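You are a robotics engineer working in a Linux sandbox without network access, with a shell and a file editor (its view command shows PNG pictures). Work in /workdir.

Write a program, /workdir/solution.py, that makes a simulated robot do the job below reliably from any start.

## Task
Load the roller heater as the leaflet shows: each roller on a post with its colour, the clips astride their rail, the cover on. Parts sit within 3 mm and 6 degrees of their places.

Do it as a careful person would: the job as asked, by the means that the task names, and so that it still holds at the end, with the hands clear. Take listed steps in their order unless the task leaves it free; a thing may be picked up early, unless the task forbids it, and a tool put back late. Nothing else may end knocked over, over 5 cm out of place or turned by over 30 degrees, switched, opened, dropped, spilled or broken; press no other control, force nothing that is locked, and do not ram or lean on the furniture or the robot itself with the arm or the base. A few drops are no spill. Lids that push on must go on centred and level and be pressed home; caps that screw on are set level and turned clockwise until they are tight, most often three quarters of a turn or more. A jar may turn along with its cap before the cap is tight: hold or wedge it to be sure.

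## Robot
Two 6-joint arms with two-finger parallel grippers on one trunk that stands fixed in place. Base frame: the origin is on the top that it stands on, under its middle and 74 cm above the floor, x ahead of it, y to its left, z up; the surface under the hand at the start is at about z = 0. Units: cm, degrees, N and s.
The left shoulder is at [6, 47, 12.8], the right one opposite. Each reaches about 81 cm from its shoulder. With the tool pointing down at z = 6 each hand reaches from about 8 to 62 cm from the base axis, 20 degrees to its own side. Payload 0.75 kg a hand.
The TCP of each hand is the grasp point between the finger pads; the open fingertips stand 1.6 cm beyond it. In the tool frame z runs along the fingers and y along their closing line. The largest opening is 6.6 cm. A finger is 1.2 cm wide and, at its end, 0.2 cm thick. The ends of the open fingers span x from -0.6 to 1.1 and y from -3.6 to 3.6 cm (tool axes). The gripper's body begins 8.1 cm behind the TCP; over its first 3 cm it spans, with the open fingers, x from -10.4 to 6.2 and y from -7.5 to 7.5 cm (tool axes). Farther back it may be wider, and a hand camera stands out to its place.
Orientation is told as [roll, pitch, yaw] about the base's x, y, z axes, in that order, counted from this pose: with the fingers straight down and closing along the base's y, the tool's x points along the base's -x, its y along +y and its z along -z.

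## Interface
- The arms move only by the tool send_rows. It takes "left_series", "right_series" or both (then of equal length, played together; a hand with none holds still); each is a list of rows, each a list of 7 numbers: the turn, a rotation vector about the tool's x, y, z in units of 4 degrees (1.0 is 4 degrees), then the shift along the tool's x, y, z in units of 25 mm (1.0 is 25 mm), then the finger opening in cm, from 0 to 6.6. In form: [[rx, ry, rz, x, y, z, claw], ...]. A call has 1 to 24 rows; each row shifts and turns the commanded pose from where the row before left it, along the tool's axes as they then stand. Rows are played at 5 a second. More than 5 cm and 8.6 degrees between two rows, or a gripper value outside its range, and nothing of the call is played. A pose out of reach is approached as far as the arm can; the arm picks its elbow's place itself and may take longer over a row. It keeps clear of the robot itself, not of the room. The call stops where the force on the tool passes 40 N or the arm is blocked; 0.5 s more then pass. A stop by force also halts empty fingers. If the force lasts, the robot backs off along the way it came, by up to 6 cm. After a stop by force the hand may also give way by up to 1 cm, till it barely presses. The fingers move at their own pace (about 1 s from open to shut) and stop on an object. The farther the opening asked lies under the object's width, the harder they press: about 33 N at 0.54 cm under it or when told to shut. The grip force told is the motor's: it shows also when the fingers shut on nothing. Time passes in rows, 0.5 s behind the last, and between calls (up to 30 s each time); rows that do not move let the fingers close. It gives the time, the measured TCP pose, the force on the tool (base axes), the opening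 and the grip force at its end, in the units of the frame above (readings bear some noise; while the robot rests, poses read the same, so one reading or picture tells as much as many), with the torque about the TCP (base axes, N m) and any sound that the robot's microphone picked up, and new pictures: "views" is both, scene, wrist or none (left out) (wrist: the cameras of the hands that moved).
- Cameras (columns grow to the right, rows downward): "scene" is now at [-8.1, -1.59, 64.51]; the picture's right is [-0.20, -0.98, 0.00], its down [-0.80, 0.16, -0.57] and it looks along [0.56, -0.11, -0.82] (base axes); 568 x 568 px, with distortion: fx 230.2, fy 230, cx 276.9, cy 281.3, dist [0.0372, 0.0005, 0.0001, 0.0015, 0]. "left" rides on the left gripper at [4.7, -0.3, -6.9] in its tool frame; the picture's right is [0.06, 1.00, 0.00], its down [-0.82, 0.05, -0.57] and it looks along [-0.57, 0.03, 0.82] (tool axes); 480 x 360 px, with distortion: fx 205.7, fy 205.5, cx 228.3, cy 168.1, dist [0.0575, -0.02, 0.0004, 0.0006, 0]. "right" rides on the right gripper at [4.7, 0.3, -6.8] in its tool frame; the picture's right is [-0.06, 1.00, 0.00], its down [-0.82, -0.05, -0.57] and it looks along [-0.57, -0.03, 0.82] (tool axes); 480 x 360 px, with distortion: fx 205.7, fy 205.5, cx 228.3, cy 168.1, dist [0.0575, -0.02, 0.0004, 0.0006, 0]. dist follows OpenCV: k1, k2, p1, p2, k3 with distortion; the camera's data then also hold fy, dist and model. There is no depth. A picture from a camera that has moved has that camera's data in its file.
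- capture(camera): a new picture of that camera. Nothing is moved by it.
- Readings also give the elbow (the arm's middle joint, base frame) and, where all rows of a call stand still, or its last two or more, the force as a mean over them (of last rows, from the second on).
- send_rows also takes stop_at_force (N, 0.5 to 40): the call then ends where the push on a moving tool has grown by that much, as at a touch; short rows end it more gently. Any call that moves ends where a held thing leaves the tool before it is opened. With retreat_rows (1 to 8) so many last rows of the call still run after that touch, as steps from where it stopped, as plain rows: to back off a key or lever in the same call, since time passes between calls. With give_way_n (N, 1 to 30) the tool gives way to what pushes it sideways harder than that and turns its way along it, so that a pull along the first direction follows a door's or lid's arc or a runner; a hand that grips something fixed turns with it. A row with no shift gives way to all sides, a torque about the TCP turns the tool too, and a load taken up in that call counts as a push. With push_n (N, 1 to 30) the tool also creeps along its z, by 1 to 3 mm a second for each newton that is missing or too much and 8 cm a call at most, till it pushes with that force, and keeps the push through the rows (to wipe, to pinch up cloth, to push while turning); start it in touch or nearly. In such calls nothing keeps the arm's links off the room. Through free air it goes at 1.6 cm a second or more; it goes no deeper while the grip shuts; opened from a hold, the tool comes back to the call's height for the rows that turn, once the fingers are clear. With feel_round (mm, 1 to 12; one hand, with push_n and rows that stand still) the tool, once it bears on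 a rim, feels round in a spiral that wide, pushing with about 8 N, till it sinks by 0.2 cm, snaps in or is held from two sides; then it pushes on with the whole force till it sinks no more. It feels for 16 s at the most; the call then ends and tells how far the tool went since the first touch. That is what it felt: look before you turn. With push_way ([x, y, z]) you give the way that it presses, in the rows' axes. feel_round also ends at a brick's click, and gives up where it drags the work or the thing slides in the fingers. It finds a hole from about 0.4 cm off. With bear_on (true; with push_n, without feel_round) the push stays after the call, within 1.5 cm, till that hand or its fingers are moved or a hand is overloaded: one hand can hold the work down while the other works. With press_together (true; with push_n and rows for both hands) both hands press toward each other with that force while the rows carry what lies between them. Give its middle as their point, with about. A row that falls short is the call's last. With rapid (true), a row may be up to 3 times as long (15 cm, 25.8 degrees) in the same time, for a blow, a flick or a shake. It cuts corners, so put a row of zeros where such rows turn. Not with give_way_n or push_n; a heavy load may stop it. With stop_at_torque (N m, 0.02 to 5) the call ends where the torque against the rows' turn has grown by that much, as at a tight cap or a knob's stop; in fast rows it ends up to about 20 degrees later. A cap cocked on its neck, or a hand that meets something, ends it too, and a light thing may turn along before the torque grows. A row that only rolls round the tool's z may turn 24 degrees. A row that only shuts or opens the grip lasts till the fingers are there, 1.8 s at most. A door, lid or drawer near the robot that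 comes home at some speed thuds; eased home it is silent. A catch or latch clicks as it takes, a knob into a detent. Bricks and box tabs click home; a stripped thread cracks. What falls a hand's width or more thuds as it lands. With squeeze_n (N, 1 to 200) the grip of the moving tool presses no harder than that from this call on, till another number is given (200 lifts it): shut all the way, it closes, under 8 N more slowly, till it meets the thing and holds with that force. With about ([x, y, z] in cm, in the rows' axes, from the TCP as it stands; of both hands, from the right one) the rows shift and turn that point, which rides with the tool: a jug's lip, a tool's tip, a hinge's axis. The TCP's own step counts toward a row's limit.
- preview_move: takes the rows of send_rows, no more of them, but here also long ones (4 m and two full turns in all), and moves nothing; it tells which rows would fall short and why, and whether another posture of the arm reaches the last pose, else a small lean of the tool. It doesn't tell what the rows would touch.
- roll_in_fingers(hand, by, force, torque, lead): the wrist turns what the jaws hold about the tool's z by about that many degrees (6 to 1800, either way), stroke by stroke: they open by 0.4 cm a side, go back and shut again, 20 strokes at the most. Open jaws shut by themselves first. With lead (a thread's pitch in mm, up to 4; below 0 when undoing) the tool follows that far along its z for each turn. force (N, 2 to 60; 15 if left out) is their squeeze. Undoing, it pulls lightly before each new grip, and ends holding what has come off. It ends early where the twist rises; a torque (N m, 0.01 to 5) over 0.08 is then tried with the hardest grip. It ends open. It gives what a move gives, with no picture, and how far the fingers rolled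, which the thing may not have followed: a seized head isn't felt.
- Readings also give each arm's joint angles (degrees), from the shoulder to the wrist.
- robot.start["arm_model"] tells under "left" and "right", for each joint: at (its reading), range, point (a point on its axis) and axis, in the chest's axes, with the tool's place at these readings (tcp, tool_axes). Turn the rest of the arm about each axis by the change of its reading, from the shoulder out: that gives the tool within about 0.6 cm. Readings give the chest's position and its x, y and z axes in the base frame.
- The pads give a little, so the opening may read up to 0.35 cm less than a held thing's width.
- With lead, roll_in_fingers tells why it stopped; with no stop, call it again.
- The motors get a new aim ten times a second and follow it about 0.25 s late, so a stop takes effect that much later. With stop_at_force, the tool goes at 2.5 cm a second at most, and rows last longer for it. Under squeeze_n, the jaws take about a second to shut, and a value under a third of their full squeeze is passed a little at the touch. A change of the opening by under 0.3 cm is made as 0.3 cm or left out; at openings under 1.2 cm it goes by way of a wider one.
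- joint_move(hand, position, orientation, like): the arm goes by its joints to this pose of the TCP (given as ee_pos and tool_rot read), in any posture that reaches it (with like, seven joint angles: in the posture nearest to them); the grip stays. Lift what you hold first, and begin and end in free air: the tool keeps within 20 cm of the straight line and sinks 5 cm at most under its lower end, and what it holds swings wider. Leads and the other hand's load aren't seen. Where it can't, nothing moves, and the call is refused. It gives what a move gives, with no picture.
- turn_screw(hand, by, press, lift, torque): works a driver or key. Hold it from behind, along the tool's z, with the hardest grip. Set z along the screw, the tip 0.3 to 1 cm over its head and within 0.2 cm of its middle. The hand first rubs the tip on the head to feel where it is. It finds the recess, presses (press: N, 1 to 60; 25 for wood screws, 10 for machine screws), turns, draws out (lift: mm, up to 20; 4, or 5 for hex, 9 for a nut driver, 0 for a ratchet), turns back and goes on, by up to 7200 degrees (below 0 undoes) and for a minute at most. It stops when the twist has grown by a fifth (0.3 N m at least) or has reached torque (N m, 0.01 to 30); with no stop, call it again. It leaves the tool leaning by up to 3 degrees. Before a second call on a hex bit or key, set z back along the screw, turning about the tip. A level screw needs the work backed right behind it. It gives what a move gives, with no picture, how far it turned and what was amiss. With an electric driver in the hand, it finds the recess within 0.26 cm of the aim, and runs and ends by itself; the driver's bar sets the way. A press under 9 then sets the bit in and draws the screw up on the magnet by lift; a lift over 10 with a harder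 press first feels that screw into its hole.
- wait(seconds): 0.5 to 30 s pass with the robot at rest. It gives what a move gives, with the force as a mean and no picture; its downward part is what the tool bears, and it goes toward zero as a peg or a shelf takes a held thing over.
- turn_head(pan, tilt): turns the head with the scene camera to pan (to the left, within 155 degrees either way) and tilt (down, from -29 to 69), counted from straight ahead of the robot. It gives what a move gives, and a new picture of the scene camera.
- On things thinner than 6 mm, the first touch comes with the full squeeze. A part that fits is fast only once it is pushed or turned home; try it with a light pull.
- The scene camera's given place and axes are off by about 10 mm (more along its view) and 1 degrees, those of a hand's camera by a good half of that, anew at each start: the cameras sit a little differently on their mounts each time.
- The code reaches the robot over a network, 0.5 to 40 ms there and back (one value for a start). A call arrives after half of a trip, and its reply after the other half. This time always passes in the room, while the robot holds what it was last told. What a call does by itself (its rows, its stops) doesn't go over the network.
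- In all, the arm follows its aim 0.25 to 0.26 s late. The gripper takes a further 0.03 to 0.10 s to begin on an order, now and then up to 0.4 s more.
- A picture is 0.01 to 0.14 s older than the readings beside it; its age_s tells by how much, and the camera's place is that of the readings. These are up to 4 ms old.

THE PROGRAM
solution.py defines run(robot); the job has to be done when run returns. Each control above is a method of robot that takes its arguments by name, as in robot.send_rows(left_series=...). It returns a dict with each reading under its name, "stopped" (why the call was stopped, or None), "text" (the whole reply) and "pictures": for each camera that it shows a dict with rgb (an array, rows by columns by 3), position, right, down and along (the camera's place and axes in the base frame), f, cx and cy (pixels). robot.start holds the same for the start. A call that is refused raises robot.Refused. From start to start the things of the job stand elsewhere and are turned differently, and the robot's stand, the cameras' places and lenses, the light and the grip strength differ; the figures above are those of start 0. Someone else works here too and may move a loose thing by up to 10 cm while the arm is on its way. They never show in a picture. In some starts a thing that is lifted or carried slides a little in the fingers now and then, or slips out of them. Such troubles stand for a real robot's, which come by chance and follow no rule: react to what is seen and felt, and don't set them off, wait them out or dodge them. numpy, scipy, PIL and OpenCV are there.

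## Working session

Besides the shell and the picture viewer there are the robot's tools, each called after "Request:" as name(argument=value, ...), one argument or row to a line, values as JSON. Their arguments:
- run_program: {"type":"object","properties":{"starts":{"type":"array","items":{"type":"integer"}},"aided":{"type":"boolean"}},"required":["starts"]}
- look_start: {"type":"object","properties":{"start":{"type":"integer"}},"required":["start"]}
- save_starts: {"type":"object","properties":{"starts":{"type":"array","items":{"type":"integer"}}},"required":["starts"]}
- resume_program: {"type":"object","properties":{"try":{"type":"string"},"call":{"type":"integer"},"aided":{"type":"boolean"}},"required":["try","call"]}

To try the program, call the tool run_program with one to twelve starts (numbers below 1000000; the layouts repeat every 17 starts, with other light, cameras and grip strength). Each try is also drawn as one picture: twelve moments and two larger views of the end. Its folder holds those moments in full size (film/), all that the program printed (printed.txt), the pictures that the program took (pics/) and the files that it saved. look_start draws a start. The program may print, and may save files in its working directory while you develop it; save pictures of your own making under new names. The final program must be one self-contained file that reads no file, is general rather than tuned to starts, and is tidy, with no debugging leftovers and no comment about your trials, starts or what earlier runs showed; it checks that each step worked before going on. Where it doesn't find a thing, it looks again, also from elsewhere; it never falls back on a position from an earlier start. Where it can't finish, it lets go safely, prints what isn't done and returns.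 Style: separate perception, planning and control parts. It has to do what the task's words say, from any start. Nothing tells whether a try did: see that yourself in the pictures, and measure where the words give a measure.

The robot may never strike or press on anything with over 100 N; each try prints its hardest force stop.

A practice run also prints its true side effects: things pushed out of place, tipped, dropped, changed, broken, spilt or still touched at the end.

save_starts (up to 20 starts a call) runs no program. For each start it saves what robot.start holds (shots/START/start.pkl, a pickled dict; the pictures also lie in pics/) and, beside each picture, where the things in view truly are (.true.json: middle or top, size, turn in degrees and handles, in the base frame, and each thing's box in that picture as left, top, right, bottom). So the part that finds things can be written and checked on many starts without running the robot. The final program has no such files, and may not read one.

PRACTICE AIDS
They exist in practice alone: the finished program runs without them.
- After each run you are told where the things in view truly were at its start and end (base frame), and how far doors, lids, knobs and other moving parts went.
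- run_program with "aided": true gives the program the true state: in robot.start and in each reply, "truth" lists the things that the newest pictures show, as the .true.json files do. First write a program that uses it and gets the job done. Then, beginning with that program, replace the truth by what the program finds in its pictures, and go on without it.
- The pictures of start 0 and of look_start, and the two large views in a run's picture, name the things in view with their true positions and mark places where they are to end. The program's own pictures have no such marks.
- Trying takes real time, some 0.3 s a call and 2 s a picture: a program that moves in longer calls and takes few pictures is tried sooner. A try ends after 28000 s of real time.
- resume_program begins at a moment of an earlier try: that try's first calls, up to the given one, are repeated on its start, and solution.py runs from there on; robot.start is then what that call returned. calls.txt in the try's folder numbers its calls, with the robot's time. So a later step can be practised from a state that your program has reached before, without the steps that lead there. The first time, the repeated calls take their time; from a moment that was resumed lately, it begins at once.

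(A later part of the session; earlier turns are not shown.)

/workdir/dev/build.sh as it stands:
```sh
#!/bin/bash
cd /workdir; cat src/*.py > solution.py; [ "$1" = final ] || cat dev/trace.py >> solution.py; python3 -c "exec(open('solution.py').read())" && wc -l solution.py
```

```bash
cd /workdir && cat src/60* src/70* src/80*
```

```text
# ---- What is known of the table ---------------------------------------------

MAST = [(0, 0, 0, 0, 0, 5.3, 5.0), (-2, 0, 0, 0, 0, 3.5, 70.0)]
CELLS = np.stack(np.meshgrid(np.arange(0, 60, 0.5), np.arange(-60, 60, 0.5), [0.0]), -1)[:, :, 0]


def prisms_of(blocks, place):
    """Rounded upright prisms: x, y, yaw, half x, half y, radius, top."""
    return [(*place[:2, 3], yaw_of(place), half_x, half_y, radius, place[2, 3] + top)
            for half_x, half_y, radius, top in blocks]


def clearance(points, prisms):
    """How far each point lies outside the nearest prism."""
    gap = np.full(points.shape[:-1], 20.0)
    for x, y, yaw, half_x, half_y, radius, top in prisms:
        out = np.abs((points[..., :2] - (x, y)) @ turn(2, yaw)[:2, :2]) - (half_x, half_y)
        aside = np.hypot(*np.moveaxis(np.maximum(out, 0), -1, 0)) + np.minimum(out.max(-1), 0) - radius
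        gap = np.minimum(gap, np.maximum(aside, points[..., 2] - top))
    return gap


class Part:
    def __init__(self, kind, place, doubt=0.0):
        self.kind, self.place, self.doubt = kind, place, doubt


class Hold:
    """A part in a hand. Its place is given in the tool's frame; origin is where it came from."""

    def __init__(self, kind, hand, grasp, origin):
        self.kind, self.hand, self.grasp, self.origin, self.place = kind, hand, grasp, origin, inverse(grasp.tool)

    @property
    def foot(self):
        return self.place[:3, 3]

    def tool_for(self, place):
        return place @ inverse(self.place)


class Table:
    """The heater, the slots that are loaded, the parts that are loose or in a hand, and where the table is bare."""

    def __init__(self):
        self.heater, self.loaded, self.loose, self.hold = None, frozenset(), [], None
        self.bare = np.zeros(CELLS.shape[:2], bool)

    def seat(self, slot):
        return self.heater @ SLOTS[slot][1]

    def open_slots(self):
        """The empty slots of the leaflet's first unfinished step."""
        empty = [slot for slot in range(len(SLOTS)) if slot not in self.loaded]
        return [slot for slot in empty if SLOTS[slot][0] is SLOTS[empty[0]][0]]

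    def missing(self):
        """The kinds of which fewer parts are known than are still needed."""
        needed = Counter(kind for slot, (kind, _) in enumerate(SLOTS) if slot not in self.loaded)
        return list(needed - Counter(part.kind for part in self.loose))

    def on_heater(self, place):
        return (np.abs(apply(inverse(self.heater), place[:3, 3])[:2]) < (13.5, 7.5)).all()

    def note(self, kind, fit):
        """Enter a part that was seen standing on the table."""
        seen = Part(kind, levelled(fit.pose), np.trace(fit.covariance[3:, 3:]))
        same = [part for part in self.loose if apart(part.place, seen.place) < 2.0]
        if not self.on_heater(seen.place) and all(part.doubt > seen.doubt for part in same):
            self.loose = [part for part in self.loose if part not in same] + [seen]

    def blinds(self):
        """What may hide a part that is near the heater."""
        return [(heater_shape(self.loaded), self.heater)]

    def prisms(self, loaded=None, without=None):
        loaded = self.loaded if loaded is None else loaded
        prisms = [*MAST, *prisms_of([(13.5, 7.5, 0, DECK_TOP)], self.heater),
                  *prisms_of([(0.3, 6.1, 0, RAIL_TOP)], self.heater @ upright(RAIL_X, 0))]
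        for slot, (kind, _) in enumerate(SLOTS):
            if slot in loaded:
                prisms += prisms_of(kind.blocks, self.seat(slot))
            elif kind.round:
                prisms += prisms_of([(0, 0, POST_RADIUS[kind.stuff], POST_TOP - DECK_TOP)], self.seat(slot))
        for part in self.loose:
            if part is not without:
                prisms += prisms_of(part.kind.blocks, part.place)
        return prisms


# =============================================================================
# Planning
# =============================================================================

CARRY = 13.5  # the height of a carried part's foot
FULLY_OPEN, PICK_MARGIN, RELEASE_MARGIN = 6.6, 1.8, 0.7
RELAY_COST = 5.0
LOWEST_JOINTS, HIGHEST_JOINTS = np.array([-130, -90, 27, -60, 20, -160]), np.array([130, 62, 158, 60, 119, 160])

Move = namedtuple("Move", "cost hand part grasp pick_turn slot place")


def reaches(q):
    return ((q > LOWEST_JOINTS) & (q < HIGHEST_JOINTS)).all(-1)


def within_reach(model, tool, pivot):
    """The tool's pose, leant toward the shoulder about the pivot as far as the arm needs it."""
    axis = unit(np.cross(Z, shoulder(model.hand) - pivot))
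    for angle in np.arange(0, 20, 0.5):
        leant = turned_about(tool, Rotation.from_rotvec(np.radians(angle) * axis).as_matrix(), pivot)
        if model.joints(leant)[2] > LOWEST_JOINTS[2]:
            break
    return leant


def swing(model, start, end):
    """Poses on an arc round the shoulder, turning the way that the wrist's range allows."""
    change, centre = model.joints(end) - model.joints(start), shoulder(model.hand)
    spin = change[0] - change[5]
    rest = to_twist(inverse(start) @ upright(0, 0, 0, -spin) @ end)[:3]
    a, b = ([np.hypot(x, y), np.arctan2(y, x), z] for x, y, z in (T[:3, 3] - centre for T in (start, end)))
    span = np.linalg.norm(np.subtract(b, a) * [1, max(a[0], b[0]), 1])
    count = int(max(span / 3.0, (abs(spin) + np.degrees(np.linalg.norm(rest))) / 7.0)) + 1
    poses = []
    for t in np.arange(1, count + 1) / count:
        radius, bearing, z = a + t * np.subtract(b, a)
        R = turn(2, t * spin) @ start[:3, :3] @ Rotation.from_rotvec(t * rest).as_matrix()
        poses.append(pose(R, centre + [radius * np.cos(bearing), radius * np.sin(bearing), z]))
    return poses


def carried(tools, points):
    """Points of the tool's frame, for a stack of tool poses."""
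    return points @ np.swapaxes(tools[..., :3, :3], -1, -2) + tools[..., None, :3, 3]


def share_in_sight(model, tools, points):
    """The share of the points that the camera sees beside the fingers, for a stack of tool poses."""
    seen = (points - carried(tools, model.mount[None, :3, 3])) @ tools[..., :3, :3]
    ahead, aside = -seen[..., 0] / seen[..., 2], np.abs(seen[..., 1]) / seen[..., 2]
    return ((ahead > -0.05) & (ahead < 0.4) & (aside < 0.9)).mean(-1)


def site_costs(models, kind, place, prisms, margin, landmarks=None):
    """The cost of holding a part at a place, by hand, grasp and turn; infinite where it can't be done."""
    tools = place @ kind.turns @ np.array([[grasp.tool] for grasp in kind.grasps])
    points = carried(tools, np.array([[hand_points(grasp.width + margin)] for grasp in kind.grasps]))
    near = [p for p in prisms if np.hypot(*(p[:2] - place[:2, 3])) < 22 + np.hypot(*p[3:5])]
    gap = clearance(points, near).min(-1)
    outreach = (points[..., 0] - 0.5 * points[..., 2]).max(-1)  # the leaflet leans at the back of the table
    common = np.where(gap > -0.3, 2 * np.exp(-gap / 0.5), np.inf) + 0.5 * np.maximum(outreach - 47, 0)
    entry = 1.0 if landmarks is None else kind.entry
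    costs = []
    for hand in HANDS:
        low, entering, carrying = (models[hand].joints(shifted(tools, rise * Z))
                                   for rise in (0, entry + 1, CARRY - place[2, 3]))
        cost = common + 2 * ramp(carrying[..., 2], 45, 11) ** 2 + 2 * ramp(entering[..., 2], 45, 22) ** 2
        cost += (low[..., 5] / 160) ** 2 + ramp(carrying[..., 4], 112, 120) + 50 * (carrying[..., 4] > 122)
        if landmarks is not None:
            for rise in (entry + 1, CARRY - place[2, 3]):
                cost += 1.5 * np.exp(-8 * share_in_sight(models[hand], shifted(tools, rise * Z), landmarks))
        costs.append(np.where(reaches(low) & reaches(entering), cost, np.inf))
    return np.array(costs) + [[grasp.cost] for grasp in kind.grasps]


def pick_costs(models, table, part):
    if isinstance(part, Hold):
        return np.array([[[0 if hand == part.hand and grasp is part.grasp else np.inf] for grasp in part.kind.grasps]
                         for hand in HANDS])
    return site_costs(models, part.kind, part.place, table.prisms(without=part), PICK_MARGIN)


def seat_costs(models, table, slot, loaded=None):
    kind, landmarks = SLOTS[slot][0], apply(table.heater, heater_shape(table.loaded).points[::3])
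    costs = site_costs(models, kind, table.seat(slot), table.prisms(loaded), RELEASE_MARGIN, landmarks)
    return costs + [[np.inf if grasp.makeshift else 0] for grasp in kind.grasps]


def best_move(part, picks, puts, slot, place):
    total = picks.min(2) + puts.min(2)
    best = hand, grasp = np.unravel_index(total.argmin(), total.shape)
    pick_turn, put_turn = (part.kind.turns[costs[best].argmin()] for costs in (picks, puts))
    return Move(total[best], HANDS[hand], part, part.kind.grasps[grasp], pick_turn, slot, place @ put_turn)


def bare_places(table, part):
    """Places between the arms where the part can stand clear of everything else."""
    kind, prisms, places = part.kind, table.prisms(without=part), []
    half_x, half_y, radius, _ = kind.blocks[0]
    outline = np.array(list(itertools.product(np.linspace(-1, 1, 7), np.linspace(-1, 1, 7), [0])))
    outline = outline * [half_x + radius + 0.7, half_y + radius + 0.7, 0]
    for x, y, yaw in itertools.product(np.arange(12, 48, 2.0), np.arange(-24, 25, 2.0),
                                       (0,) if kind.round else (0, 45, 90, 135)):
        place = upright(x, y, 0, yaw)
        points = apply(place, outline)
        cells = np.clip(((points[:, :2] - CELLS[0, 0, :2]) / 0.5).round().astype(int), 0,
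                        np.array(CELLS.shape[1::-1]) - 1)
        if table.bare[cells[:, 1], cells[:, 0]].mean() > 0.97 and clearance(points, prisms).min() > 1.0:
            places.append(place)
    return places


def best_stopover(models, table, part, picks, seats):
    """The best move to a place from which the other hand can take the part to its seat."""
    def stretch(place):
        return max(np.linalg.norm(shoulder(hand)[:2] - place[:2, 3]) for hand in HANDS)

    moves = []
    for place in sorted(bare_places(table, part), key=stretch)[:24]:
        there = site_costs(models, part.kind, place, table.prisms(without=part), PICK_MARGIN)
        move = best_move(part, picks, there, None, place)
        moves.append(move._replace(cost=move.cost + (there.min(2) + seats.min(2)).min() + RELAY_COST))
    return min(moves, key=lambda move: move.cost, default=None)


def plan_move(models, table):
    """The next move, or None. The slot that the others would hem in most goes first."""
    slots = table.open_slots()
    slot = max(slots, key=lambda k: seat_costs(models, table, k, table.loaded | set(slots) - {k}).min())
    parts = [table.hold] if table.hold else [part for part in table.loose if part.kind is SLOTS[slot][0]]
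    picks, seats = [pick_costs(models, table, part) for part in parts], seat_costs(models, table, slot)
    moves = [best_move(part, costs, seats, slot, SLOTS[slot][1]) for part, costs in zip(parts, picks)]
    if parts and min(move.cost for move in moves) > RELAY_COST + seats.min() + min(costs.min() for costs in picks):
        easiest = np.argmin([costs.min() for costs in picks])
        moves.append(best_stopover(models, table, parts[easiest], picks[easiest], seats))
    return min((move for move in moves if move and np.isfinite(move.cost)), key=lambda move: move.cost, default=None)


def vantages(model, aim, heights, pitches, ahead=0.33):
    """Tool poses that the arm reaches and from which its camera sees the point, with their joint angles."""
    tools = []
    for yaw, pitch, height in itertools.product(range(0, 360, 15), pitches, heights):
        tool = tool_pose((0, 0, height), yaw, pitch)
        eye, ray = apply(tool, model.mount[:3, 3]), tool[:3, :3] @ [-ahead, 0, 1]
        tools.append(shifted(tool, aim - eye - ray * (aim[2] - eye[2]) / ray[2]))
    tools = np.array(tools)
    q, points = model.joints(tools), carried(tools, hand_points(FULLY_OPEN))
    clear = (clearance(points, MAST).min(-1) > 3) & ((points[..., 0] - 0.5 * points[..., 2]).max(-1) < 46)
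    good = reaches(q) & (q[:, 2] > 36) & (np.abs(q[:, 5]) < 110) & clear
    return tools[good], q[good]


def calibration_poses(model, heater, count):
    """Views of the heater in postures that differ as much as they can."""
    found = [vantages(model, apply(heater, (x, 0, DECK_TOP)), (17, 23), (-8, 4, 16, 28), 0.4) for x in (-5, 0, 5)]
    tools, q = (np.concatenate(column) for column in zip(*found))
    spaced = q * [1, 1, 1, 2, 1, 0.5]
    gaps, chosen = -np.linalg.norm(spaced - spaced.mean(0), axis=1), []
    for _ in range(min(count, len(tools))):
        chosen.append(gaps.argmax())
        gaps = np.linalg.norm(spaced[:, None] - spaced[chosen], axis=2).min(1)
    return [tools[k] for k in chosen[:1] + sorted(chosen[1:], key=lambda k: q[k, 5])]


def survey_pose(model, aim, height):
    tools, q = vantages(model, aim, (height,), (0, 10, 20, 30))
    strain = (q[:, 5] / 90) ** 2 + ramp(q[:, 2], 60, 30) + (1 + tools[:, 2, 2]) * 10
    return tools[strain.argmin()] if len(tools) else None


# =============================================================================
# Control
# =============================================================================

FIRM, SQUEEZE = 26.0, 28.0  # the hardest push and the grip, in newtons


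class Setback(Exception):
    """A step did not work; the job takes stock before it goes on."""


def waypoints(start, end):
    """Poses from start to end, each within one row's limits of the one before."""
    change = to_twist(inverse(start) @ end)
    count = int(max(np.degrees(np.linalg.norm(change[:3])) / 8.2, np.linalg.norm(change[3:]) / 4.5)) + 1
    return [start @ from_twist(change * (k + 1) / count) for k in range(count)]


def row(start, end, opening):
    step = to_twist(inverse(start) @ end)
    return np.r_[np.degrees(step[:3]) / 4, step[3:] / 2.5, opening].tolist()


class Arm:
    """Brings one hand to true poses, learning on the way by how much each joint trails its command.

    The bias corrects the sag and the friction that are expected, and is learnt in free air. What
    the joints trail beyond it in contact is strain. The part of the strain that pushes straight
    down builds up; the rest fades, so that the hand follows a guide.
    """

    GAIN = np.array([0.7, 0.9, 0.7, 0.7, 0.7, 0.7])
    COMPLIANCE = 1 / np.array([80, 250, 250, 45, 45, 10])

    def __init__(self, robot, hand):
        self.robot, self.hand, self.opening = robot, hand, FULLY_OPEN
        reading = read_tool_pose(robot.start, hand)
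        self.model = HandModel(hand, inverse(reading) @ read_camera_pose(robot.start["pictures"][hand]))
        self.read(robot.start)
        self.goal, self.heading, self.bias, self.strain = self.tool, np.zeros(6), np.zeros((2, 6)), np.zeros(6)
        self.command = forward_kinematics(hand, self.q + self.trail())
        self.drags, self.loads = [5.0], [0.0]

    @property
    def tool(self):
        return self.model.tool(self.q)

    @property
    def load(self):
        """What bears the hand up, beyond the friction that the readings show on the way down."""
        return self.force[2] - np.median(self.drags[-9:])

    def read(self, reply):
        self.q = inverse_kinematics(self.hand, read_tool_pose(reply, self.hand))
        self.width, self.force = reply[self.hand + "_gripper_width"], np.array(reply[self.hand + "_wrist_force"])

    def trail(self):
        """By how much the joints trail through weight and friction."""
        reach = np.linalg.norm(self.goal[:2, 3] - shoulder(self.hand)[:2])
        sag, friction = self.bias + [[0, 0.3 - 0.033 * reach, -0.55, 0, -0.2, 0],
                                     [0.12, 0.42 + 0.014 * reach, 0.5, 0.1, 0.24, 0.15]]
        return sag + self.heading * friction

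    def learn(self, lag):
        self.bias = self.bias + lag / 2 * [np.ones(6), self.heading]

    def play(self, commands, **options):
        """Send commanded poses as rows."""
        path = [self.command]
        for command in commands:
            path += waypoints(path[-1], command)
        for first in range(0, len(path) - 1, 24):
            piece = path[first:first + 25]
            rows = [row(start, end, self.opening) for start, end in zip(piece, piece[1:])]
            reply = self.robot.send_rows(**{self.hand + "_series": rows}, **options)
            self.command = piece[-1]
            self.read(reply)
            if reply["stopped"] or "out of reach" in reply["text"]:
                self.resume_from(reply)
        astray = to_twist(inverse(self.command) @ read_tool_pose(reply, self.hand))
        if np.linalg.norm(astray[:3]) > np.radians(12) or np.linalg.norm(astray[3:]) > 7:
            self.resume_from(reply)
        return reply

    def resume_from(self, reply):
        self.command, self.goal = read_tool_pose(reply, self.hand), self.tool
        self.bias, self.strain, self.loads = np.zeros((2, 6)), np.zeros(6), [0.0]
        raise Setback(f"the {self.hand} arm stopped short: {reply['stopped'] or 'out of reach'}")

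    def follow(self, goals, point):
        """Move through true poses, leaning about that point of the tool where reach is short. Returns the lag."""
        commands, wanted = [], self.q
        for goal in goals:
            self.goal = within_reach(self.model, goal, apply(goal, point))
            last, wanted = wanted, self.model.joints(self.goal)
            self.heading = np.clip(self.heading + 8 * (wanted - last), -1, 1)
            commands.append(forward_kinematics(self.hand, wanted + self.trail() + self.strain))
        self.play(commands)
        return self.GAIN * (wanted - self.q)

    def miss(self, goal, point):
        """The shift that would bring that point of the tool to where the goal has it."""
        return apply(goal, point) - apply(self.tool, point)

    def travel(self, goal, point=np.zeros(3)):
        """Swing over to a pose that is clear of everything."""
        self.bias = np.zeros((2, 6))
        poses = swing(self.model, self.goal, within_reach(self.model, goal, apply(goal, point)))
        self.learn(0.5 * self.follow(poses, point))

    def lower(self, goal, point, within=0.15):
        """Come down on the goal through free air. Tells whether the hand got there."""
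        for _ in range(16):
            height = -self.miss(goal, point)[2]
            if height < within:
                return True
            step = min(height, max(0.7, 0.55 * (height - 0.5)))
            lag = self.follow([shifted(goal, (height - step) * Z)], point)
            if self.load > 6:
                break
            self.learn(lag)
            if height + self.miss(goal, point)[2] > 0.45:
                self.drags.append(self.force[2])
        return False

    def press(self, goal, point, force):
        """Go down toward the goal along a guide, until it takes that force. Returns the height left."""
        lever = np.array([apply(self.model.tool(self.q + step) - self.tool, point)[2] for step in np.eye(6)])
        give = self.COMPLIANCE * lever / (self.COMPLIANCE @ lever ** 2)
        for _ in range(25):
            height = -self.miss(goal, point)[2]
            if height < 0.12 or self.loads[-1] > force or np.linalg.norm(self.force) > 34:
                break
            step = min(height, np.interp(self.loads[-1], (2, 7), (0.7, 0.35)))
            lag = self.follow([shifted(goal, (height - step) * Z)], point)
            push = give * (lever @ self.strain)
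            self.strain = push + 0.7 * (self.strain - push) + lag
            self.loads.append(self.load)
        return -self.miss(goal, point)[2]

    def relax(self):
        """Stop pressing, and stay where the hand has got to."""
        self.goal, self.heading, self.strain, self.loads = self.tool, np.zeros(6), np.zeros(6), [0.0]
        self.follow([self.goal], np.zeros(3))

    def rise(self, height, point=np.zeros(3)):
        """Go straight up until that point of the tool is at the height."""
        start = self.goal
        for _ in range(3):
            low = apply(self.tool, point)[2]
            if low > height - 0.5:
                return
            heights = np.linspace(low, height, int((height - low) / 1.2) + 2)[1:] - apply(start, point)[2]
            self.learn(self.follow([shifted(start, rise * Z) for rise in heights], point))

    def set_fingers(self, opening):
        self.opening = min(opening, FULLY_OPEN)
        self.play([self.command] * 2, squeeze_n=SQUEEZE)

    def picture(self):
        return self.play([self.command], views="wrist")["pictures"][self.hand]

    def look(self):
        picture = self.picture()
        return self.model.view(picture, self.q, self.width)
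```

```bash
cd /workdir && cat src/90* && cat dev/trace.py dev/mkresume.py dev/replay.py dev/t.sh
```

```text
FINGERTIP = np.array([0.3, 0.0, 1.75])
DECK_POINTS = np.array(list(itertools.product(np.arange(-13, 13.1, 0.5), np.arange(-7, 7.1, 0.5), [DECK_TOP])))
SURVEY_AIMS = ((30, 20), (30, 42), (45, 26), (16, 8), (44, 4), (46, 46), (18, 30), (30, 56), (54, 14))


class Job:
    def __init__(self, robot):
        self.robot, self.table = robot, Table()
        self.arms = {hand: Arm(robot, hand) for hand in HANDS}
        self.models = {hand: arm.model for hand, arm in self.arms.items()}
        self.out, self.calibrated, self.heater_lost = set(HANDS), False, False
        self.unchecked, self.repairs, self.faults = None, Counter(), {}

    # ---- Sharing the table between the hands ----

    def park(self, hand):
        arm = self.arms[hand]
        arm.rise(CARRY, FINGERTIP)
        arm.travel(tool_pose((24, 45 * SIDE[hand], 26)))
        self.out.discard(hand)

    def take_turn(self, hand):
        for other in self.out - {hand}:
            self.park(other)
        self.out.add(hand)
        return self.arms[hand]

    # ---- Looking ----

    def look(self, arm):
        view = arm.look()
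        if self.calibrated:
            self.table.bare |= looks_like_wood(view, CELLS)
        return view

    def look_from(self, hand, tool):
        arm = self.take_turn(hand)
        arm.opening = FULLY_OPEN
        arm.travel(tool)
        return self.look(arm)

    def locate_heater(self):
        """Find the heater with the head's camera, the hands out of the way."""
        for hand in sorted(self.out):
            self.park(hand)
        for pan, tilt in ((0, 58), (-20, 52), (20, 52), (0, 45)):
            picture = self.robot.turn_head(pan=pan, tilt=tilt)["pictures"]["scene"]
            fit = find_heater(View(picture, read_camera_pose(picture), SCENE_DOUBT), self.table.loaded)
            if fit:
                self.table.heater = upright(*fit.pose[:2, 3], 0, yaw_of(fit.pose))
                return
        raise Setback("the heater is not to be seen")

    def regain_heater(self):
        """Find the heater with the head's camera, then closely with that of an empty hand."""
        self.locate_heater()
        hold = self.table.hold
        for hand in (hand for hand in HANDS if not hold or hand != hold.hand):
            for tool in calibration_poses(self.models[hand], self.table.heater, 3):
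                fit = find_heater(self.look_from(hand, tool), self.table.loaded, self.table.heater, 5, 15)
                if fit:
                    self.table.heater, self.heater_lost = upright(*fit.pose[:2, 3], 0, yaw_of(fit.pose)), False
                    return
        raise Setback("the hands' cameras did not find the heater")

    def calibrate(self):
        """Learn where the cameras sit and how far the joints' readings are off, from views of the heater."""
        self.locate_heater()
        sightings = []
        for hand in HANDS:
            for tool in calibration_poses(self.models[hand], self.table.heater, 6):
                fit = find_heater(self.look_from(hand, tool), self.table.loaded, self.table.heater, 7, 15)
                if fit:
                    sightings.append((hand, self.arms[hand].q, fit))
        if min(sum(hand == sighting[0] for sighting in sightings) for hand in HANDS) < 4:
            raise Setback("the hands' cameras did not find the heater")
        self.table.heater, misses = calibrate(self.models, sightings, self.table.heater)
        for arm in self.arms.values():
            arm.goal = arm.tool
        if misses.max() > 5:
            raise Setback("the views of the heater disagree")
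        for model in self.models.values():
            model.doubt = CAMERA_DOUBT
        self.calibrated = True

    def note_parts(self, view, kinds):
        for kind in kinds:
            for fit in find_standing(view, kind):
                self.table.note(kind, fit)

    def survey(self):
        """Look over the table until every part that is still needed has been seen."""
        for height, aims, hand in itertools.product((26, 19), (SURVEY_AIMS[:3], SURVEY_AIMS[3:]), HANDS):
            for x, y in aims:
                tool = survey_pose(self.models[hand], np.array([x, y * SIDE[hand], 3.0]), height)
                if self.table.missing() and tool is not None:
                    self.note_parts(self.look_from(hand, tool), self.table.missing())

    def sight_part(self, arm, part, radius, swing):
        """Look at a loose part again and make sure that it still is where it was."""
        view, was = self.look(arm), part.place
        fit = find_part(view, part.kind, was, radius, swing)
        if not fit:
            self.table.loose.remove(part)
            self.note_parts(view, [part.kind])
            raise Setback(f"a {part.kind.name} is not where it was")
        part.place, part.doubt = levelled(fit.pose), 0.0
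        if apart(part.place, was) > 1.0:
            raise Setback(f"a {part.kind.name} has moved")

    def sight_hold(self, arm, hold):
        """Look at the part in the hand. Returns the view with that part masked."""
        view = self.look(arm)
        fit = fit_part(view, hold.kind, arm.tool @ hold.place, 0.25, 2.5, 2.5, (8, 6, 4, 3, 2.5), self.table.blinds())
        if not fit or abs(arm.width - hold.grasp.width) > 0.4:
            raise Setback(f"the {hold.kind.name} is not in the hand as it should be")
        hold.place = inverse(arm.tool) @ fit.pose
        view.mask(apply(fit.pose, hold.kind.shape.points[hold.kind.shape.stuff != CLEAR]), convex=True)
        return view

    def sight_heater(self, view, loaded, veiled):
        """Look at the heater again and make sure that it still is where it was."""
        table, was = self.table, self.table.heater
        if veiled:
            view.unveil(apply(was, DECK_POINTS))
        fit = fit_heater(view, loaded, was) or find_heater(view, loaded, was, 12, 35)
        if not fit:
            self.heater_lost = True
            raise Setback("the heater is not where it was")
        table.heater = upright(*fit.pose[:2, 3], 0, yaw_of(fit.pose))
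        if apart(table.heater, was) > 1.5:
            raise Setback("the heater has moved")
        return fit.pose

    def sight_seated(self, arm, move):
        """How the part sits in the frame of its seat, or None if it isn't to be seen there."""
        table, kind, view = self.table, move.part.kind, self.look(arm)
        heater = self.sight_heater(copy.copy(view), table.loaded | {move.slot}, kind is COVER)
        fit = find_seated(view, kind, heater @ move.place, [(heater_shape(table.loaded), heater)])
        return inverse(heater @ move.place) @ fit.pose if fit else None

    # ---- Handling ----

    def grip(self, arm, grasp, place, kind):
        """Come down on a part and close the fingers on it."""
        if not arm.lower(place @ grasp.tool, grasp.pinch):
            raise Setback(f"the fingers did not get down to the {kind.name}")
        arm.set_fingers(0.0)
        if abs(arm.width - grasp.width) > 0.4:
            raise Setback(f"the fingers missed the {kind.name}")
        self.table.hold = Hold(kind, arm.hand, grasp, place)

    def pick(self, arm, move):
        part, grasp, kind = move.part, move.grasp, move.part.kind

        def gripping(rise=0.0):
            return shifted(part.place @ move.pick_turn @ grasp.tool, rise * Z)

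        arm.opening = grasp.width + PICK_MARGIN
        tip, top = apply(gripping(), FINGERTIP)[2], part.place[2, 3] + kind.height
        rise = max(CARRY + 1, top + 3) - tip
        arm.travel(shifted(gripping(), gripping()[:3, 2] * rise / gripping()[2, 2]), grasp.pinch)
        self.sight_part(arm, part, 2.0, 12)
        arm.travel(gripping(rise), grasp.pinch)
        arm.lower(gripping(top + 1.0 - tip), grasp.pinch, within=0.4)
        self.sight_part(arm, part, 0.6, 0)
        self.grip(arm, grasp, part.place @ move.pick_turn, kind)
        self.table.loose.remove(part)
        arm.rise(CARRY, self.table.hold.foot)

    def aim(self, arm, hold, place):
        """Look at the held part and at the heater. Returns the tool's pose with the part in that place."""
        heater = self.sight_heater(self.sight_hold(arm, hold), self.table.loaded, hold.kind is COVER)
        return hold.tool_for(heater @ place)

    def enter(self, arm, hold, place):
        """Bring the held part onto its post, rail or deck. Returns the tool's pose with the part home."""
        kind = hold.kind
        arm.travel(shifted(hold.tool_for(self.table.heater @ place), (CARRY - place[2, 3]) * Z), hold.foot)
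        for _ in range(4):
            arm.lower(shifted(self.aim(arm, hold, place), (kind.entry + 1.1) * Z), hold.foot, within=0.4)
            home = self.aim(arm, hold, place)
            if np.linalg.norm(arm.miss(home, hold.foot)[:2]) < 0.3:
                for height in (0.6, 0.25):
                    arm.lower(shifted(home, (kind.entry + height) * Z), hold.foot, within=0.25)
                if arm.press(shifted(home, max(kind.entry - 0.9, 0.1) * Z), hold.foot, kind.resistance) < 0.35:
                    return home
                arm.relax()
            arm.rise(place[2, 3] + kind.entry + 3, hold.foot)
        raise Setback(f"the {kind.name} does not go into its place")

    def press_home(self, arm, home, extra):
        """Press the held part down until it takes that much more force than it took to slide, and let go."""
        foot = self.table.hold.foot
        arm.press(shifted(home, 0.35 * Z), foot, FIRM)
        arm.press(shifted(home, -0.8 * Z), foot, min(max(arm.loads) + extra, FIRM))
        arm.relax()
        self.let_go(arm, RELEASE_MARGIN)

    def stand(self, arm, hold, place):
        """Stand the held part on the table."""
        arm.travel(shifted(hold.tool_for(place), (CARRY - place[2, 3]) * Z), hold.foot)
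        self.sight_hold(arm, hold)
        arm.lower(shifted(hold.tool_for(place), 0.6 * Z), hold.foot)
        arm.press(shifted(hold.tool_for(place), -0.6 * Z), hold.foot, 3)
        arm.relax()
        self.table.loose.append(Part(hold.kind, levelled(arm.tool @ hold.place)))
        self.let_go(arm, PICK_MARGIN)

    def let_go(self, arm, margin):
        self.table.hold = None
        arm.set_fingers(arm.width + margin)
        arm.rise(max(CARRY + 1, apply(arm.tool, FINGERTIP)[2] + 4.5), FINGERTIP)

    def carry_out(self, move):
        arm = self.take_turn(move.hand)
        if not self.table.hold:
            self.pick(arm, move)
        self.unchecked = None if move.slot is None else move
        if move.slot is None:
            self.stand(arm, self.table.hold, move.place)
        else:
            self.press_home(arm, self.enter(arm, self.table.hold, move.place), 6)

    def check_seated(self, move):
        """See that the part that was put in last sits home, and set it right if it doesn't."""
        arm, table, kind = self.take_turn(move.hand), self.table, move.part.kind
        seat = table.heater @ move.place
        if apart(arm.tool, seat @ move.grasp.tool) > 2:
            arm.opening = move.grasp.width + RELEASE_MARGIN
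            arm.travel(shifted(seat @ move.grasp.tool, 6.5 * Z), move.grasp.pinch)
        sits = self.sight_seated(arm, move)
        if sits is None:
            self.unchecked = None
            raise Setback(f"the {kind.name} is not on its seat")
        self.faults.pop(move.slot, None)
        if sits[2, 3] > 0.25 or tilt_of(sits) > kind.lean:
            self.faults[move.slot] = f"{sits[2, 3]:.1f} cm high and tilted by {tilt_of(sits):.0f} degrees"
            self.repairs[move.slot] += 1
        if move.slot not in self.faults or self.repairs[move.slot] > 2:
            table.loaded, self.unchecked = table.loaded | {move.slot}, None
        elif kind is COVER:
            table.loose, self.unchecked = [Part(kind, levelled(table.heater @ move.place @ sits))], None
        else:
            seat = table.heater @ move.place
            self.grip(arm, move.grasp, shifted(seat, sits[2, 3] * Z), kind)
            self.press_home(arm, seat @ move.grasp.tool, FIRM)

    # ---- The job ----

    def engaged(self, arm, hold):
        """Whether the held part is on its post or rail already."""
        if not self.unchecked:
            return False
        x, y, z = apply(inverse(self.table.heater @ self.unchecked.place) @ arm.tool, hold.foot)
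        return np.hypot(x, y) < 1.0 and z < hold.kind.entry - 0.55

    def recover(self):
        """Bring the hands up to where they can move freely."""
        for hand in sorted(self.out):
            arm, hold = self.arms[hand], self.table.hold
            if hold and hold.hand == hand and arm.width > hold.grasp.width - 0.6 and not self.engaged(arm, hold):
                arm.rise(CARRY, hold.foot)
            elif arm.opening == 0:
                self.let_go(arm, RELEASE_MARGIN)
            else:
                arm.rise(CARRY + 1, FINGERTIP)

    def advance(self):
        """Take the next step."""
        if not self.calibrated:
            self.calibrate()
        elif self.heater_lost:
            self.regain_heater()
        elif self.unchecked and not self.table.hold:
            self.check_seated(self.unchecked)
        elif self.table.missing() and not self.table.hold:
            self.survey()
            if self.table.missing():
                raise Setback("not found: " + ", ".join(kind.name for kind in self.table.missing()))
        else:
            move = plan_move(self.models, self.table)
            if not move:
                raise Setback("no hand can bring the next part to its place")
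            self.carry_out(move)

    def run(self):
        for hand, arm in self.arms.items():
            arm.model.fit_mount(self.robot.start["pictures"][hand], arm.width)
        setbacks, shaken = 0, False
        while self.table.open_slots() and setbacks < 4:
            try:
                if shaken:
                    self.recover()
                shaken, done = False, len(self.table.loaded)
                self.advance()
                setbacks *= len(self.table.loaded) == done
            except Setback as setback:
                print(setback)
                setbacks, shaken = setbacks + 1, True
        for hand in sorted(self.out):
            self.park(hand)


def run(robot):
    Job(robot).run()


# ---- dev tracing (not part of the final file) ----
import pickle as _pk, traceback as _tb, time as _time
_OUT = []
_CALLS = []
def _log(*a): _OUT.append('%4d ' % len(_CALLS) + ' '.join(str(x) for x in a))
def _r(v, n=2): return '[' + ' '.join('%.*f' % (n, x) for x in np.ravel(v)) + ']'
def _tw(T): x = to_twist(T); return _r(np.degrees(x[:3]), 1) + _r(x[3:])
class _Proxy:
    def __init__(s, r): s._r = r; s.start = r.start; s.Refused = r.Refused; s.last = r.start; s.truth = r.start.get('truth')
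    def __getattr__(s, name):
        def call(**kw):
            try: rep = getattr(s._r, name)(**kw)
            except s.Refused as e:
                _log('REFUSED', name, e); _CALLS.append((name, kw, str(e))); raise
            _CALLS.append((name, kw, _strip(rep))); s.last = rep
            if rep.get('pictures') and rep.get('truth'): s.truth = rep['truth']
            if rep.get('stopped'): _log('STOPPED', rep['stopped'])
            return rep
        return call
def _strip(rep):
    out = {k: v for k, v in rep.items() if k not in ('arm_model',)}
    out['pictures'] = {c: {k: v for k, v in p.items() if k != 'rgb'} for c, p in (rep.get('pictures') or {}).items()}
    return out
def _wrap(owner, name, after=None, before=None):
    f = owner[name] if isinstance(owner, dict) else getattr(owner, name, None)
    if f is None: return
    def g(*a, **k):
        if before: before(*a, **k)
        out = f(*a, **k)
        if after: after(out, *a, **k)
        return out
    if isinstance(owner, dict): owner[name] = g
    else: setattr(owner, name, g)
_FITS = []
def _fitlog(what, fit, guess):
    if fit is None: return _log('   ', what, 'NONE')
    _FITS.append((len(_CALLS), what, fit)) if globals().get('_KEEP') else None
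    _log('   ', what, '%d/%d' % (fit.support, fit.expected), 's%.2f' % getattr(fit, 'score', 0), 'at', _r(fit.pose[:3, 3]), 'yaw %.1f tilt %.1f' % (yaw_of(fit.pose), tilt_of(fit.pose)),
         'd', _tw(inverse(guess) @ fit.pose) if guess is not None else '', 'sd', _r(np.sqrt(np.diag(fit.covariance)[3:])))
_depth = [0]
def _nested(name, label):
    f = globals()[name]
    def g(*a, **k):
        _depth[0] += 1
        try: out = f(*a, **k)
        finally: _depth[0] -= 1
        if not _depth[0]: label(out, *a, **k)
        return out
    globals()[name] = g
_nested('fit_part', lambda o, v, kind, guess, *a, **k: _fitlog('fit ' + kind.name, o, guess))
_nested('find_part', lambda o, v, kind, guess, *a, **k: _fitlog('find ' + kind.name, o, guess))
_nested('find_seated', lambda o, v, kind, guess, *a, **k: _fitlog('fit ' + kind.name, o, guess))
_nested('fit_heater', lambda o, v, l, guess, *a, **k: _fitlog('fit heater', o, guess))
_nested('find_heater', lambda o, v, l, near=None, *a, **k: _fitlog('find heater', o, near))
_nested('find_standing', lambda o, v, kind: [_fitlog('standing ' + kind.name, f, None) for f in o])
_G = globals()
_wrap(_G, 'calibrate', lambda o, m, *a: _log('CALIB', _r(o[1], 1), [_r(x.offsets, 1) for x in m.values()]))
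_wrap(_G, 'plan_move', lambda m, *a, **k: _log('PLAN', m and (m.hand, m.part.kind.name, _r(m.part.place[:3, 3], 1), 'grasp', [g is m.grasp for g in m.part.kind.grasps].index(True), 'slot', m.slot, _r(m.place[:3, 3], 1), 'cost %.1f' % m.cost)))
_wrap(Arm, 'follow', lambda o, s, goals, point: _log('      go', s.hand[0], _r(apply(s.tool, point)), 'miss', _r(np.degrees(to_twist(s.goal @ inverse(s.tool))[:3]), 1), _r(s.miss(s.goal, point)), 'b%.1f' % (s.bias[0, 1] + s.heading[1] * s.bias[1, 1]), 'st', _r(s.strain[:5], 1) if s.strain.any() else '', 'F', _r(s.force, 0), 'w', s.width))
_wrap(Arm, 'lower', lambda o, s, goal, point, *a, **k: o or _log('    lowered', o, 'miss', _r(s.miss(goal, point))))
_wrap(Job, 'sight_seated', lambda o, s, arm, m: _log('  SITS', m.slot, o is not None and _tw(o)))
_wrap(Arm, 'press', lambda o, s, goal, point, f: _log('    pressed to %.0f N, left %.2f' % (f, o), 'miss', _r(s.miss(goal, point)[:2]), 'load %.0f' % s.loads[-1]))
_wrap(Arm, 'set_fingers', lambda o, s, op, **k: _log('    fingers', op, '->', s.width))
_wrap(Setback, '__init__', lambda o, s, m='': _log('SETBACK', m))
for _n in ('pick', 'enter', 'stand', 'survey', 'park', 'locate_heater', 'recover', 'inspect', 'check_seated'):
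    _wrap(Job, _n, before=lambda *a, _n=_n, **k: _log(' ', _n.upper()))
def print(*a): _log("PRINT", *a) if not str(a[0]).startswith("calls") else __builtins__["print"](*a) if isinstance(__builtins__, dict) else __builtins__.print(*a)
def _restore(job):
    import base64, zlib
    st = _pk.loads(zlib.decompress(base64.b64decode(_STATE)))
    for h, a in job.arms.items():
        for k, v in st[h].items(): setattr(a, k, v)
        for k, v in st[h + 'm'].items(): setattr(a.model, k, v)
    t = job.table; t.heater, t.loaded, t.bare = st['heater'], st['loaded'], st['bare']
    t.loose = [Part(KINDS[k], p, d) for k, p, d in st['loose']]
    if st['hold']:
        k, h, g, o, p = st['hold']; t.hold = Hold(KINDS[k], h, KINDS[k].grasps[g], o); t.hold.place = p
    job.out, job.calibrated = st['out'], True
    HandModel.fit_mount = lambda *a: True
def _prestart(robot):
    if '_STATE' in _G:
        robot.start = dict(robot.start); robot.start['pictures'] = {h: dict(right=X, down=Y, along=Z, position=0 * X) for h in HANDS}
        _wrap(Job, '__init__', lambda o, s, *a: _restore(s))
_run = run
def run(robot):
    p = _Proxy(robot); t0 = _time.process_time(); _prestart(p)
    try: _run(p)
    except Exception:
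        _log(_tb.format_exc()); print(_tb.format_exc()[-600:])
    finally:
        _log('END t', p.last.get('time_s'), 'cpu %.0f' % (_time.process_time() - t0))
        if not globals().get('_KEEP'):
            open('trace.txt', 'w').write('\n'.join(_OUT) + '\n')
            _pk.dump((_strip(robot.start) | {'arm_model': None}, _CALLS), open('calls.pkl', 'wb'))
            print('calls', len(_CALLS), '|', ' | '.join(l.strip()[:90] for l in _OUT if 'SETBACK' in l)[-700:])
"""mkresume.py run call: build a solution.py that carries the job's state at the last step boundary up to that call"""
import sys,os,pickle,base64,zlib,copy; sys.path.insert(0,'/workdir/dev')
import replay, numpy as np
run,upto=sys.argv[1],int(sys.argv[2]); f=f'/workdir/tmp/state_{run}_{upto}.pkl'
if not os.path.exists(f):
    S={}
    def patch(G):
        def snap(job,*a):
            t=job.table; K=G['KINDS']; st=dict(k=len(G['_CALLS']),heater=t.heater,loaded=t.loaded,bare=t.bare,out=job.out,loose=[(K.index(p.kind),p.place,p.doubt) for p in t.loose],
                hold=t.hold and (K.index(t.hold.kind),t.hold.hand,[g is t.hold.grasp for g in t.hold.kind.grasps].index(True),t.hold.origin,t.hold.place))
            for h,a in job.arms.items():
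                st[h]={k:getattr(a,k) for k in('command','goal','heading','opening')}; st[h+'m']={k:v for k,v in vars(a.model).items()}
                if not hasattr(a,'strain'):
                    T=G['read_tool_pose'](a.robot.start,h); st[h]['command']=G['forward_kinematics'](h,G['inverse_kinematics'](h,T)+[0,-1,-.6,0,0,0])@G['inverse'](T)@a.command
            S['s']=copy.deepcopy(st)
        G['_wrap'](G['Job'],'advance',before=snap)
    replay.replay(run,upto,patch); pickle.dump(S['s'],open(f,'wb'))
st=pickle.load(open(f,'rb')); os.system('/workdir/dev/build.sh')
open('/workdir/solution.py','a').write('_STATE = %r\n'%base64.b64encode(zlib.compress(pickle.dumps(st))).decode()); print('resume at call',st['k'],'loaded',sorted(st['loaded']))
"""replay a run offline: R=Replay(run); R.go() runs the current sources against the logged replies"""
import pickle,glob,numpy as np,cv2,os
class End(BaseException): pass
def calls(run):
    start,C=pickle.load(open(f'/workdir/runs/{run}/calls.pkl','rb')); return start,C
import functools
@functools.lru_cache(None)
def numbers(run):
    have=sorted({int(os.path.basename(f).split('_')[0]) for f in glob.glob(f'/workdir/runs/{run}/pics/*.png')})
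    ks=[k+1 for k,(n,kw,r) in enumerate(calls(run)[1]) if not isinstance(r,str) and r['pictures']]
    return dict(zip(ks[::-1],have[::-1]))
def withpics(run,k,rep):
    k=numbers(run).get(k,0)
    if not k and not glob.glob(f'/workdir/runs/{run}/pics/000_*.png'): return rep
    rep=dict(rep); rep['pictures']={c:{**p,'rgb':np.ascontiguousarray(cv2.imread(f'/workdir/runs/{run}/pics/{k:03d}_{c}.png')[...,::-1])} for c,p in rep['pictures'].items()}; return rep
class Fake:
    class Refused(Exception): pass
    def __init__(s,run,upto=None):
        s.run=run; st,s.C=calls(run); s.start=withpics(run,0,st); s.k=0; s.upto=upto or len(s.C)
    def __getattr__(s,name):
        def call(**kw):
            if s.k>=s.upto: raise End
            n,k,rep=s.C[s.k]; s.k+=1
            if n!=name: print('diverged at',s.k); raise End
            if isinstance(rep,str): raise s.Refused(rep)
            return withpics(s.run,s.k,rep)
        return call
def replay(run,upto=None,patch=None):
    """runs the run's own solution.py; returns its globals (with _FITS and JOB)"""
    G={'_KEEP':True}; exec(compile(open(f'/workdir/runs/{run}/solution.py').read(),'sol','exec'),G)
    G['_wrap'](G['Job'],'__init__',lambda o,s,*a: G.__setitem__('JOB',s))
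    G['_VIEWS']={}
    G['_wrap'](G['Arm'],'look',lambda o,s: G['_VIEWS'].__setitem__(len(G['_CALLS']),(o,s.tool,s.width,s.hand)))
    if patch: patch(G)
    try: G['run'](Fake(run,upto))
    except End: pass
    return G
#!/bin/bash
# t.sh run from to
awk -v a=${2:-0} -v b=${3:-99999} '$1>=a && $1<=b' /workdir/runs/$1/trace.txt | sed 's/  */ /g; s/ sd \[.*//; s/-0\.0\([] ]\)/0\1/g; s/ 0\.\([0-9]\)/ .\1/g; s/\[0\./[./g; s/-0\./-./g' | cut -c1-150
```

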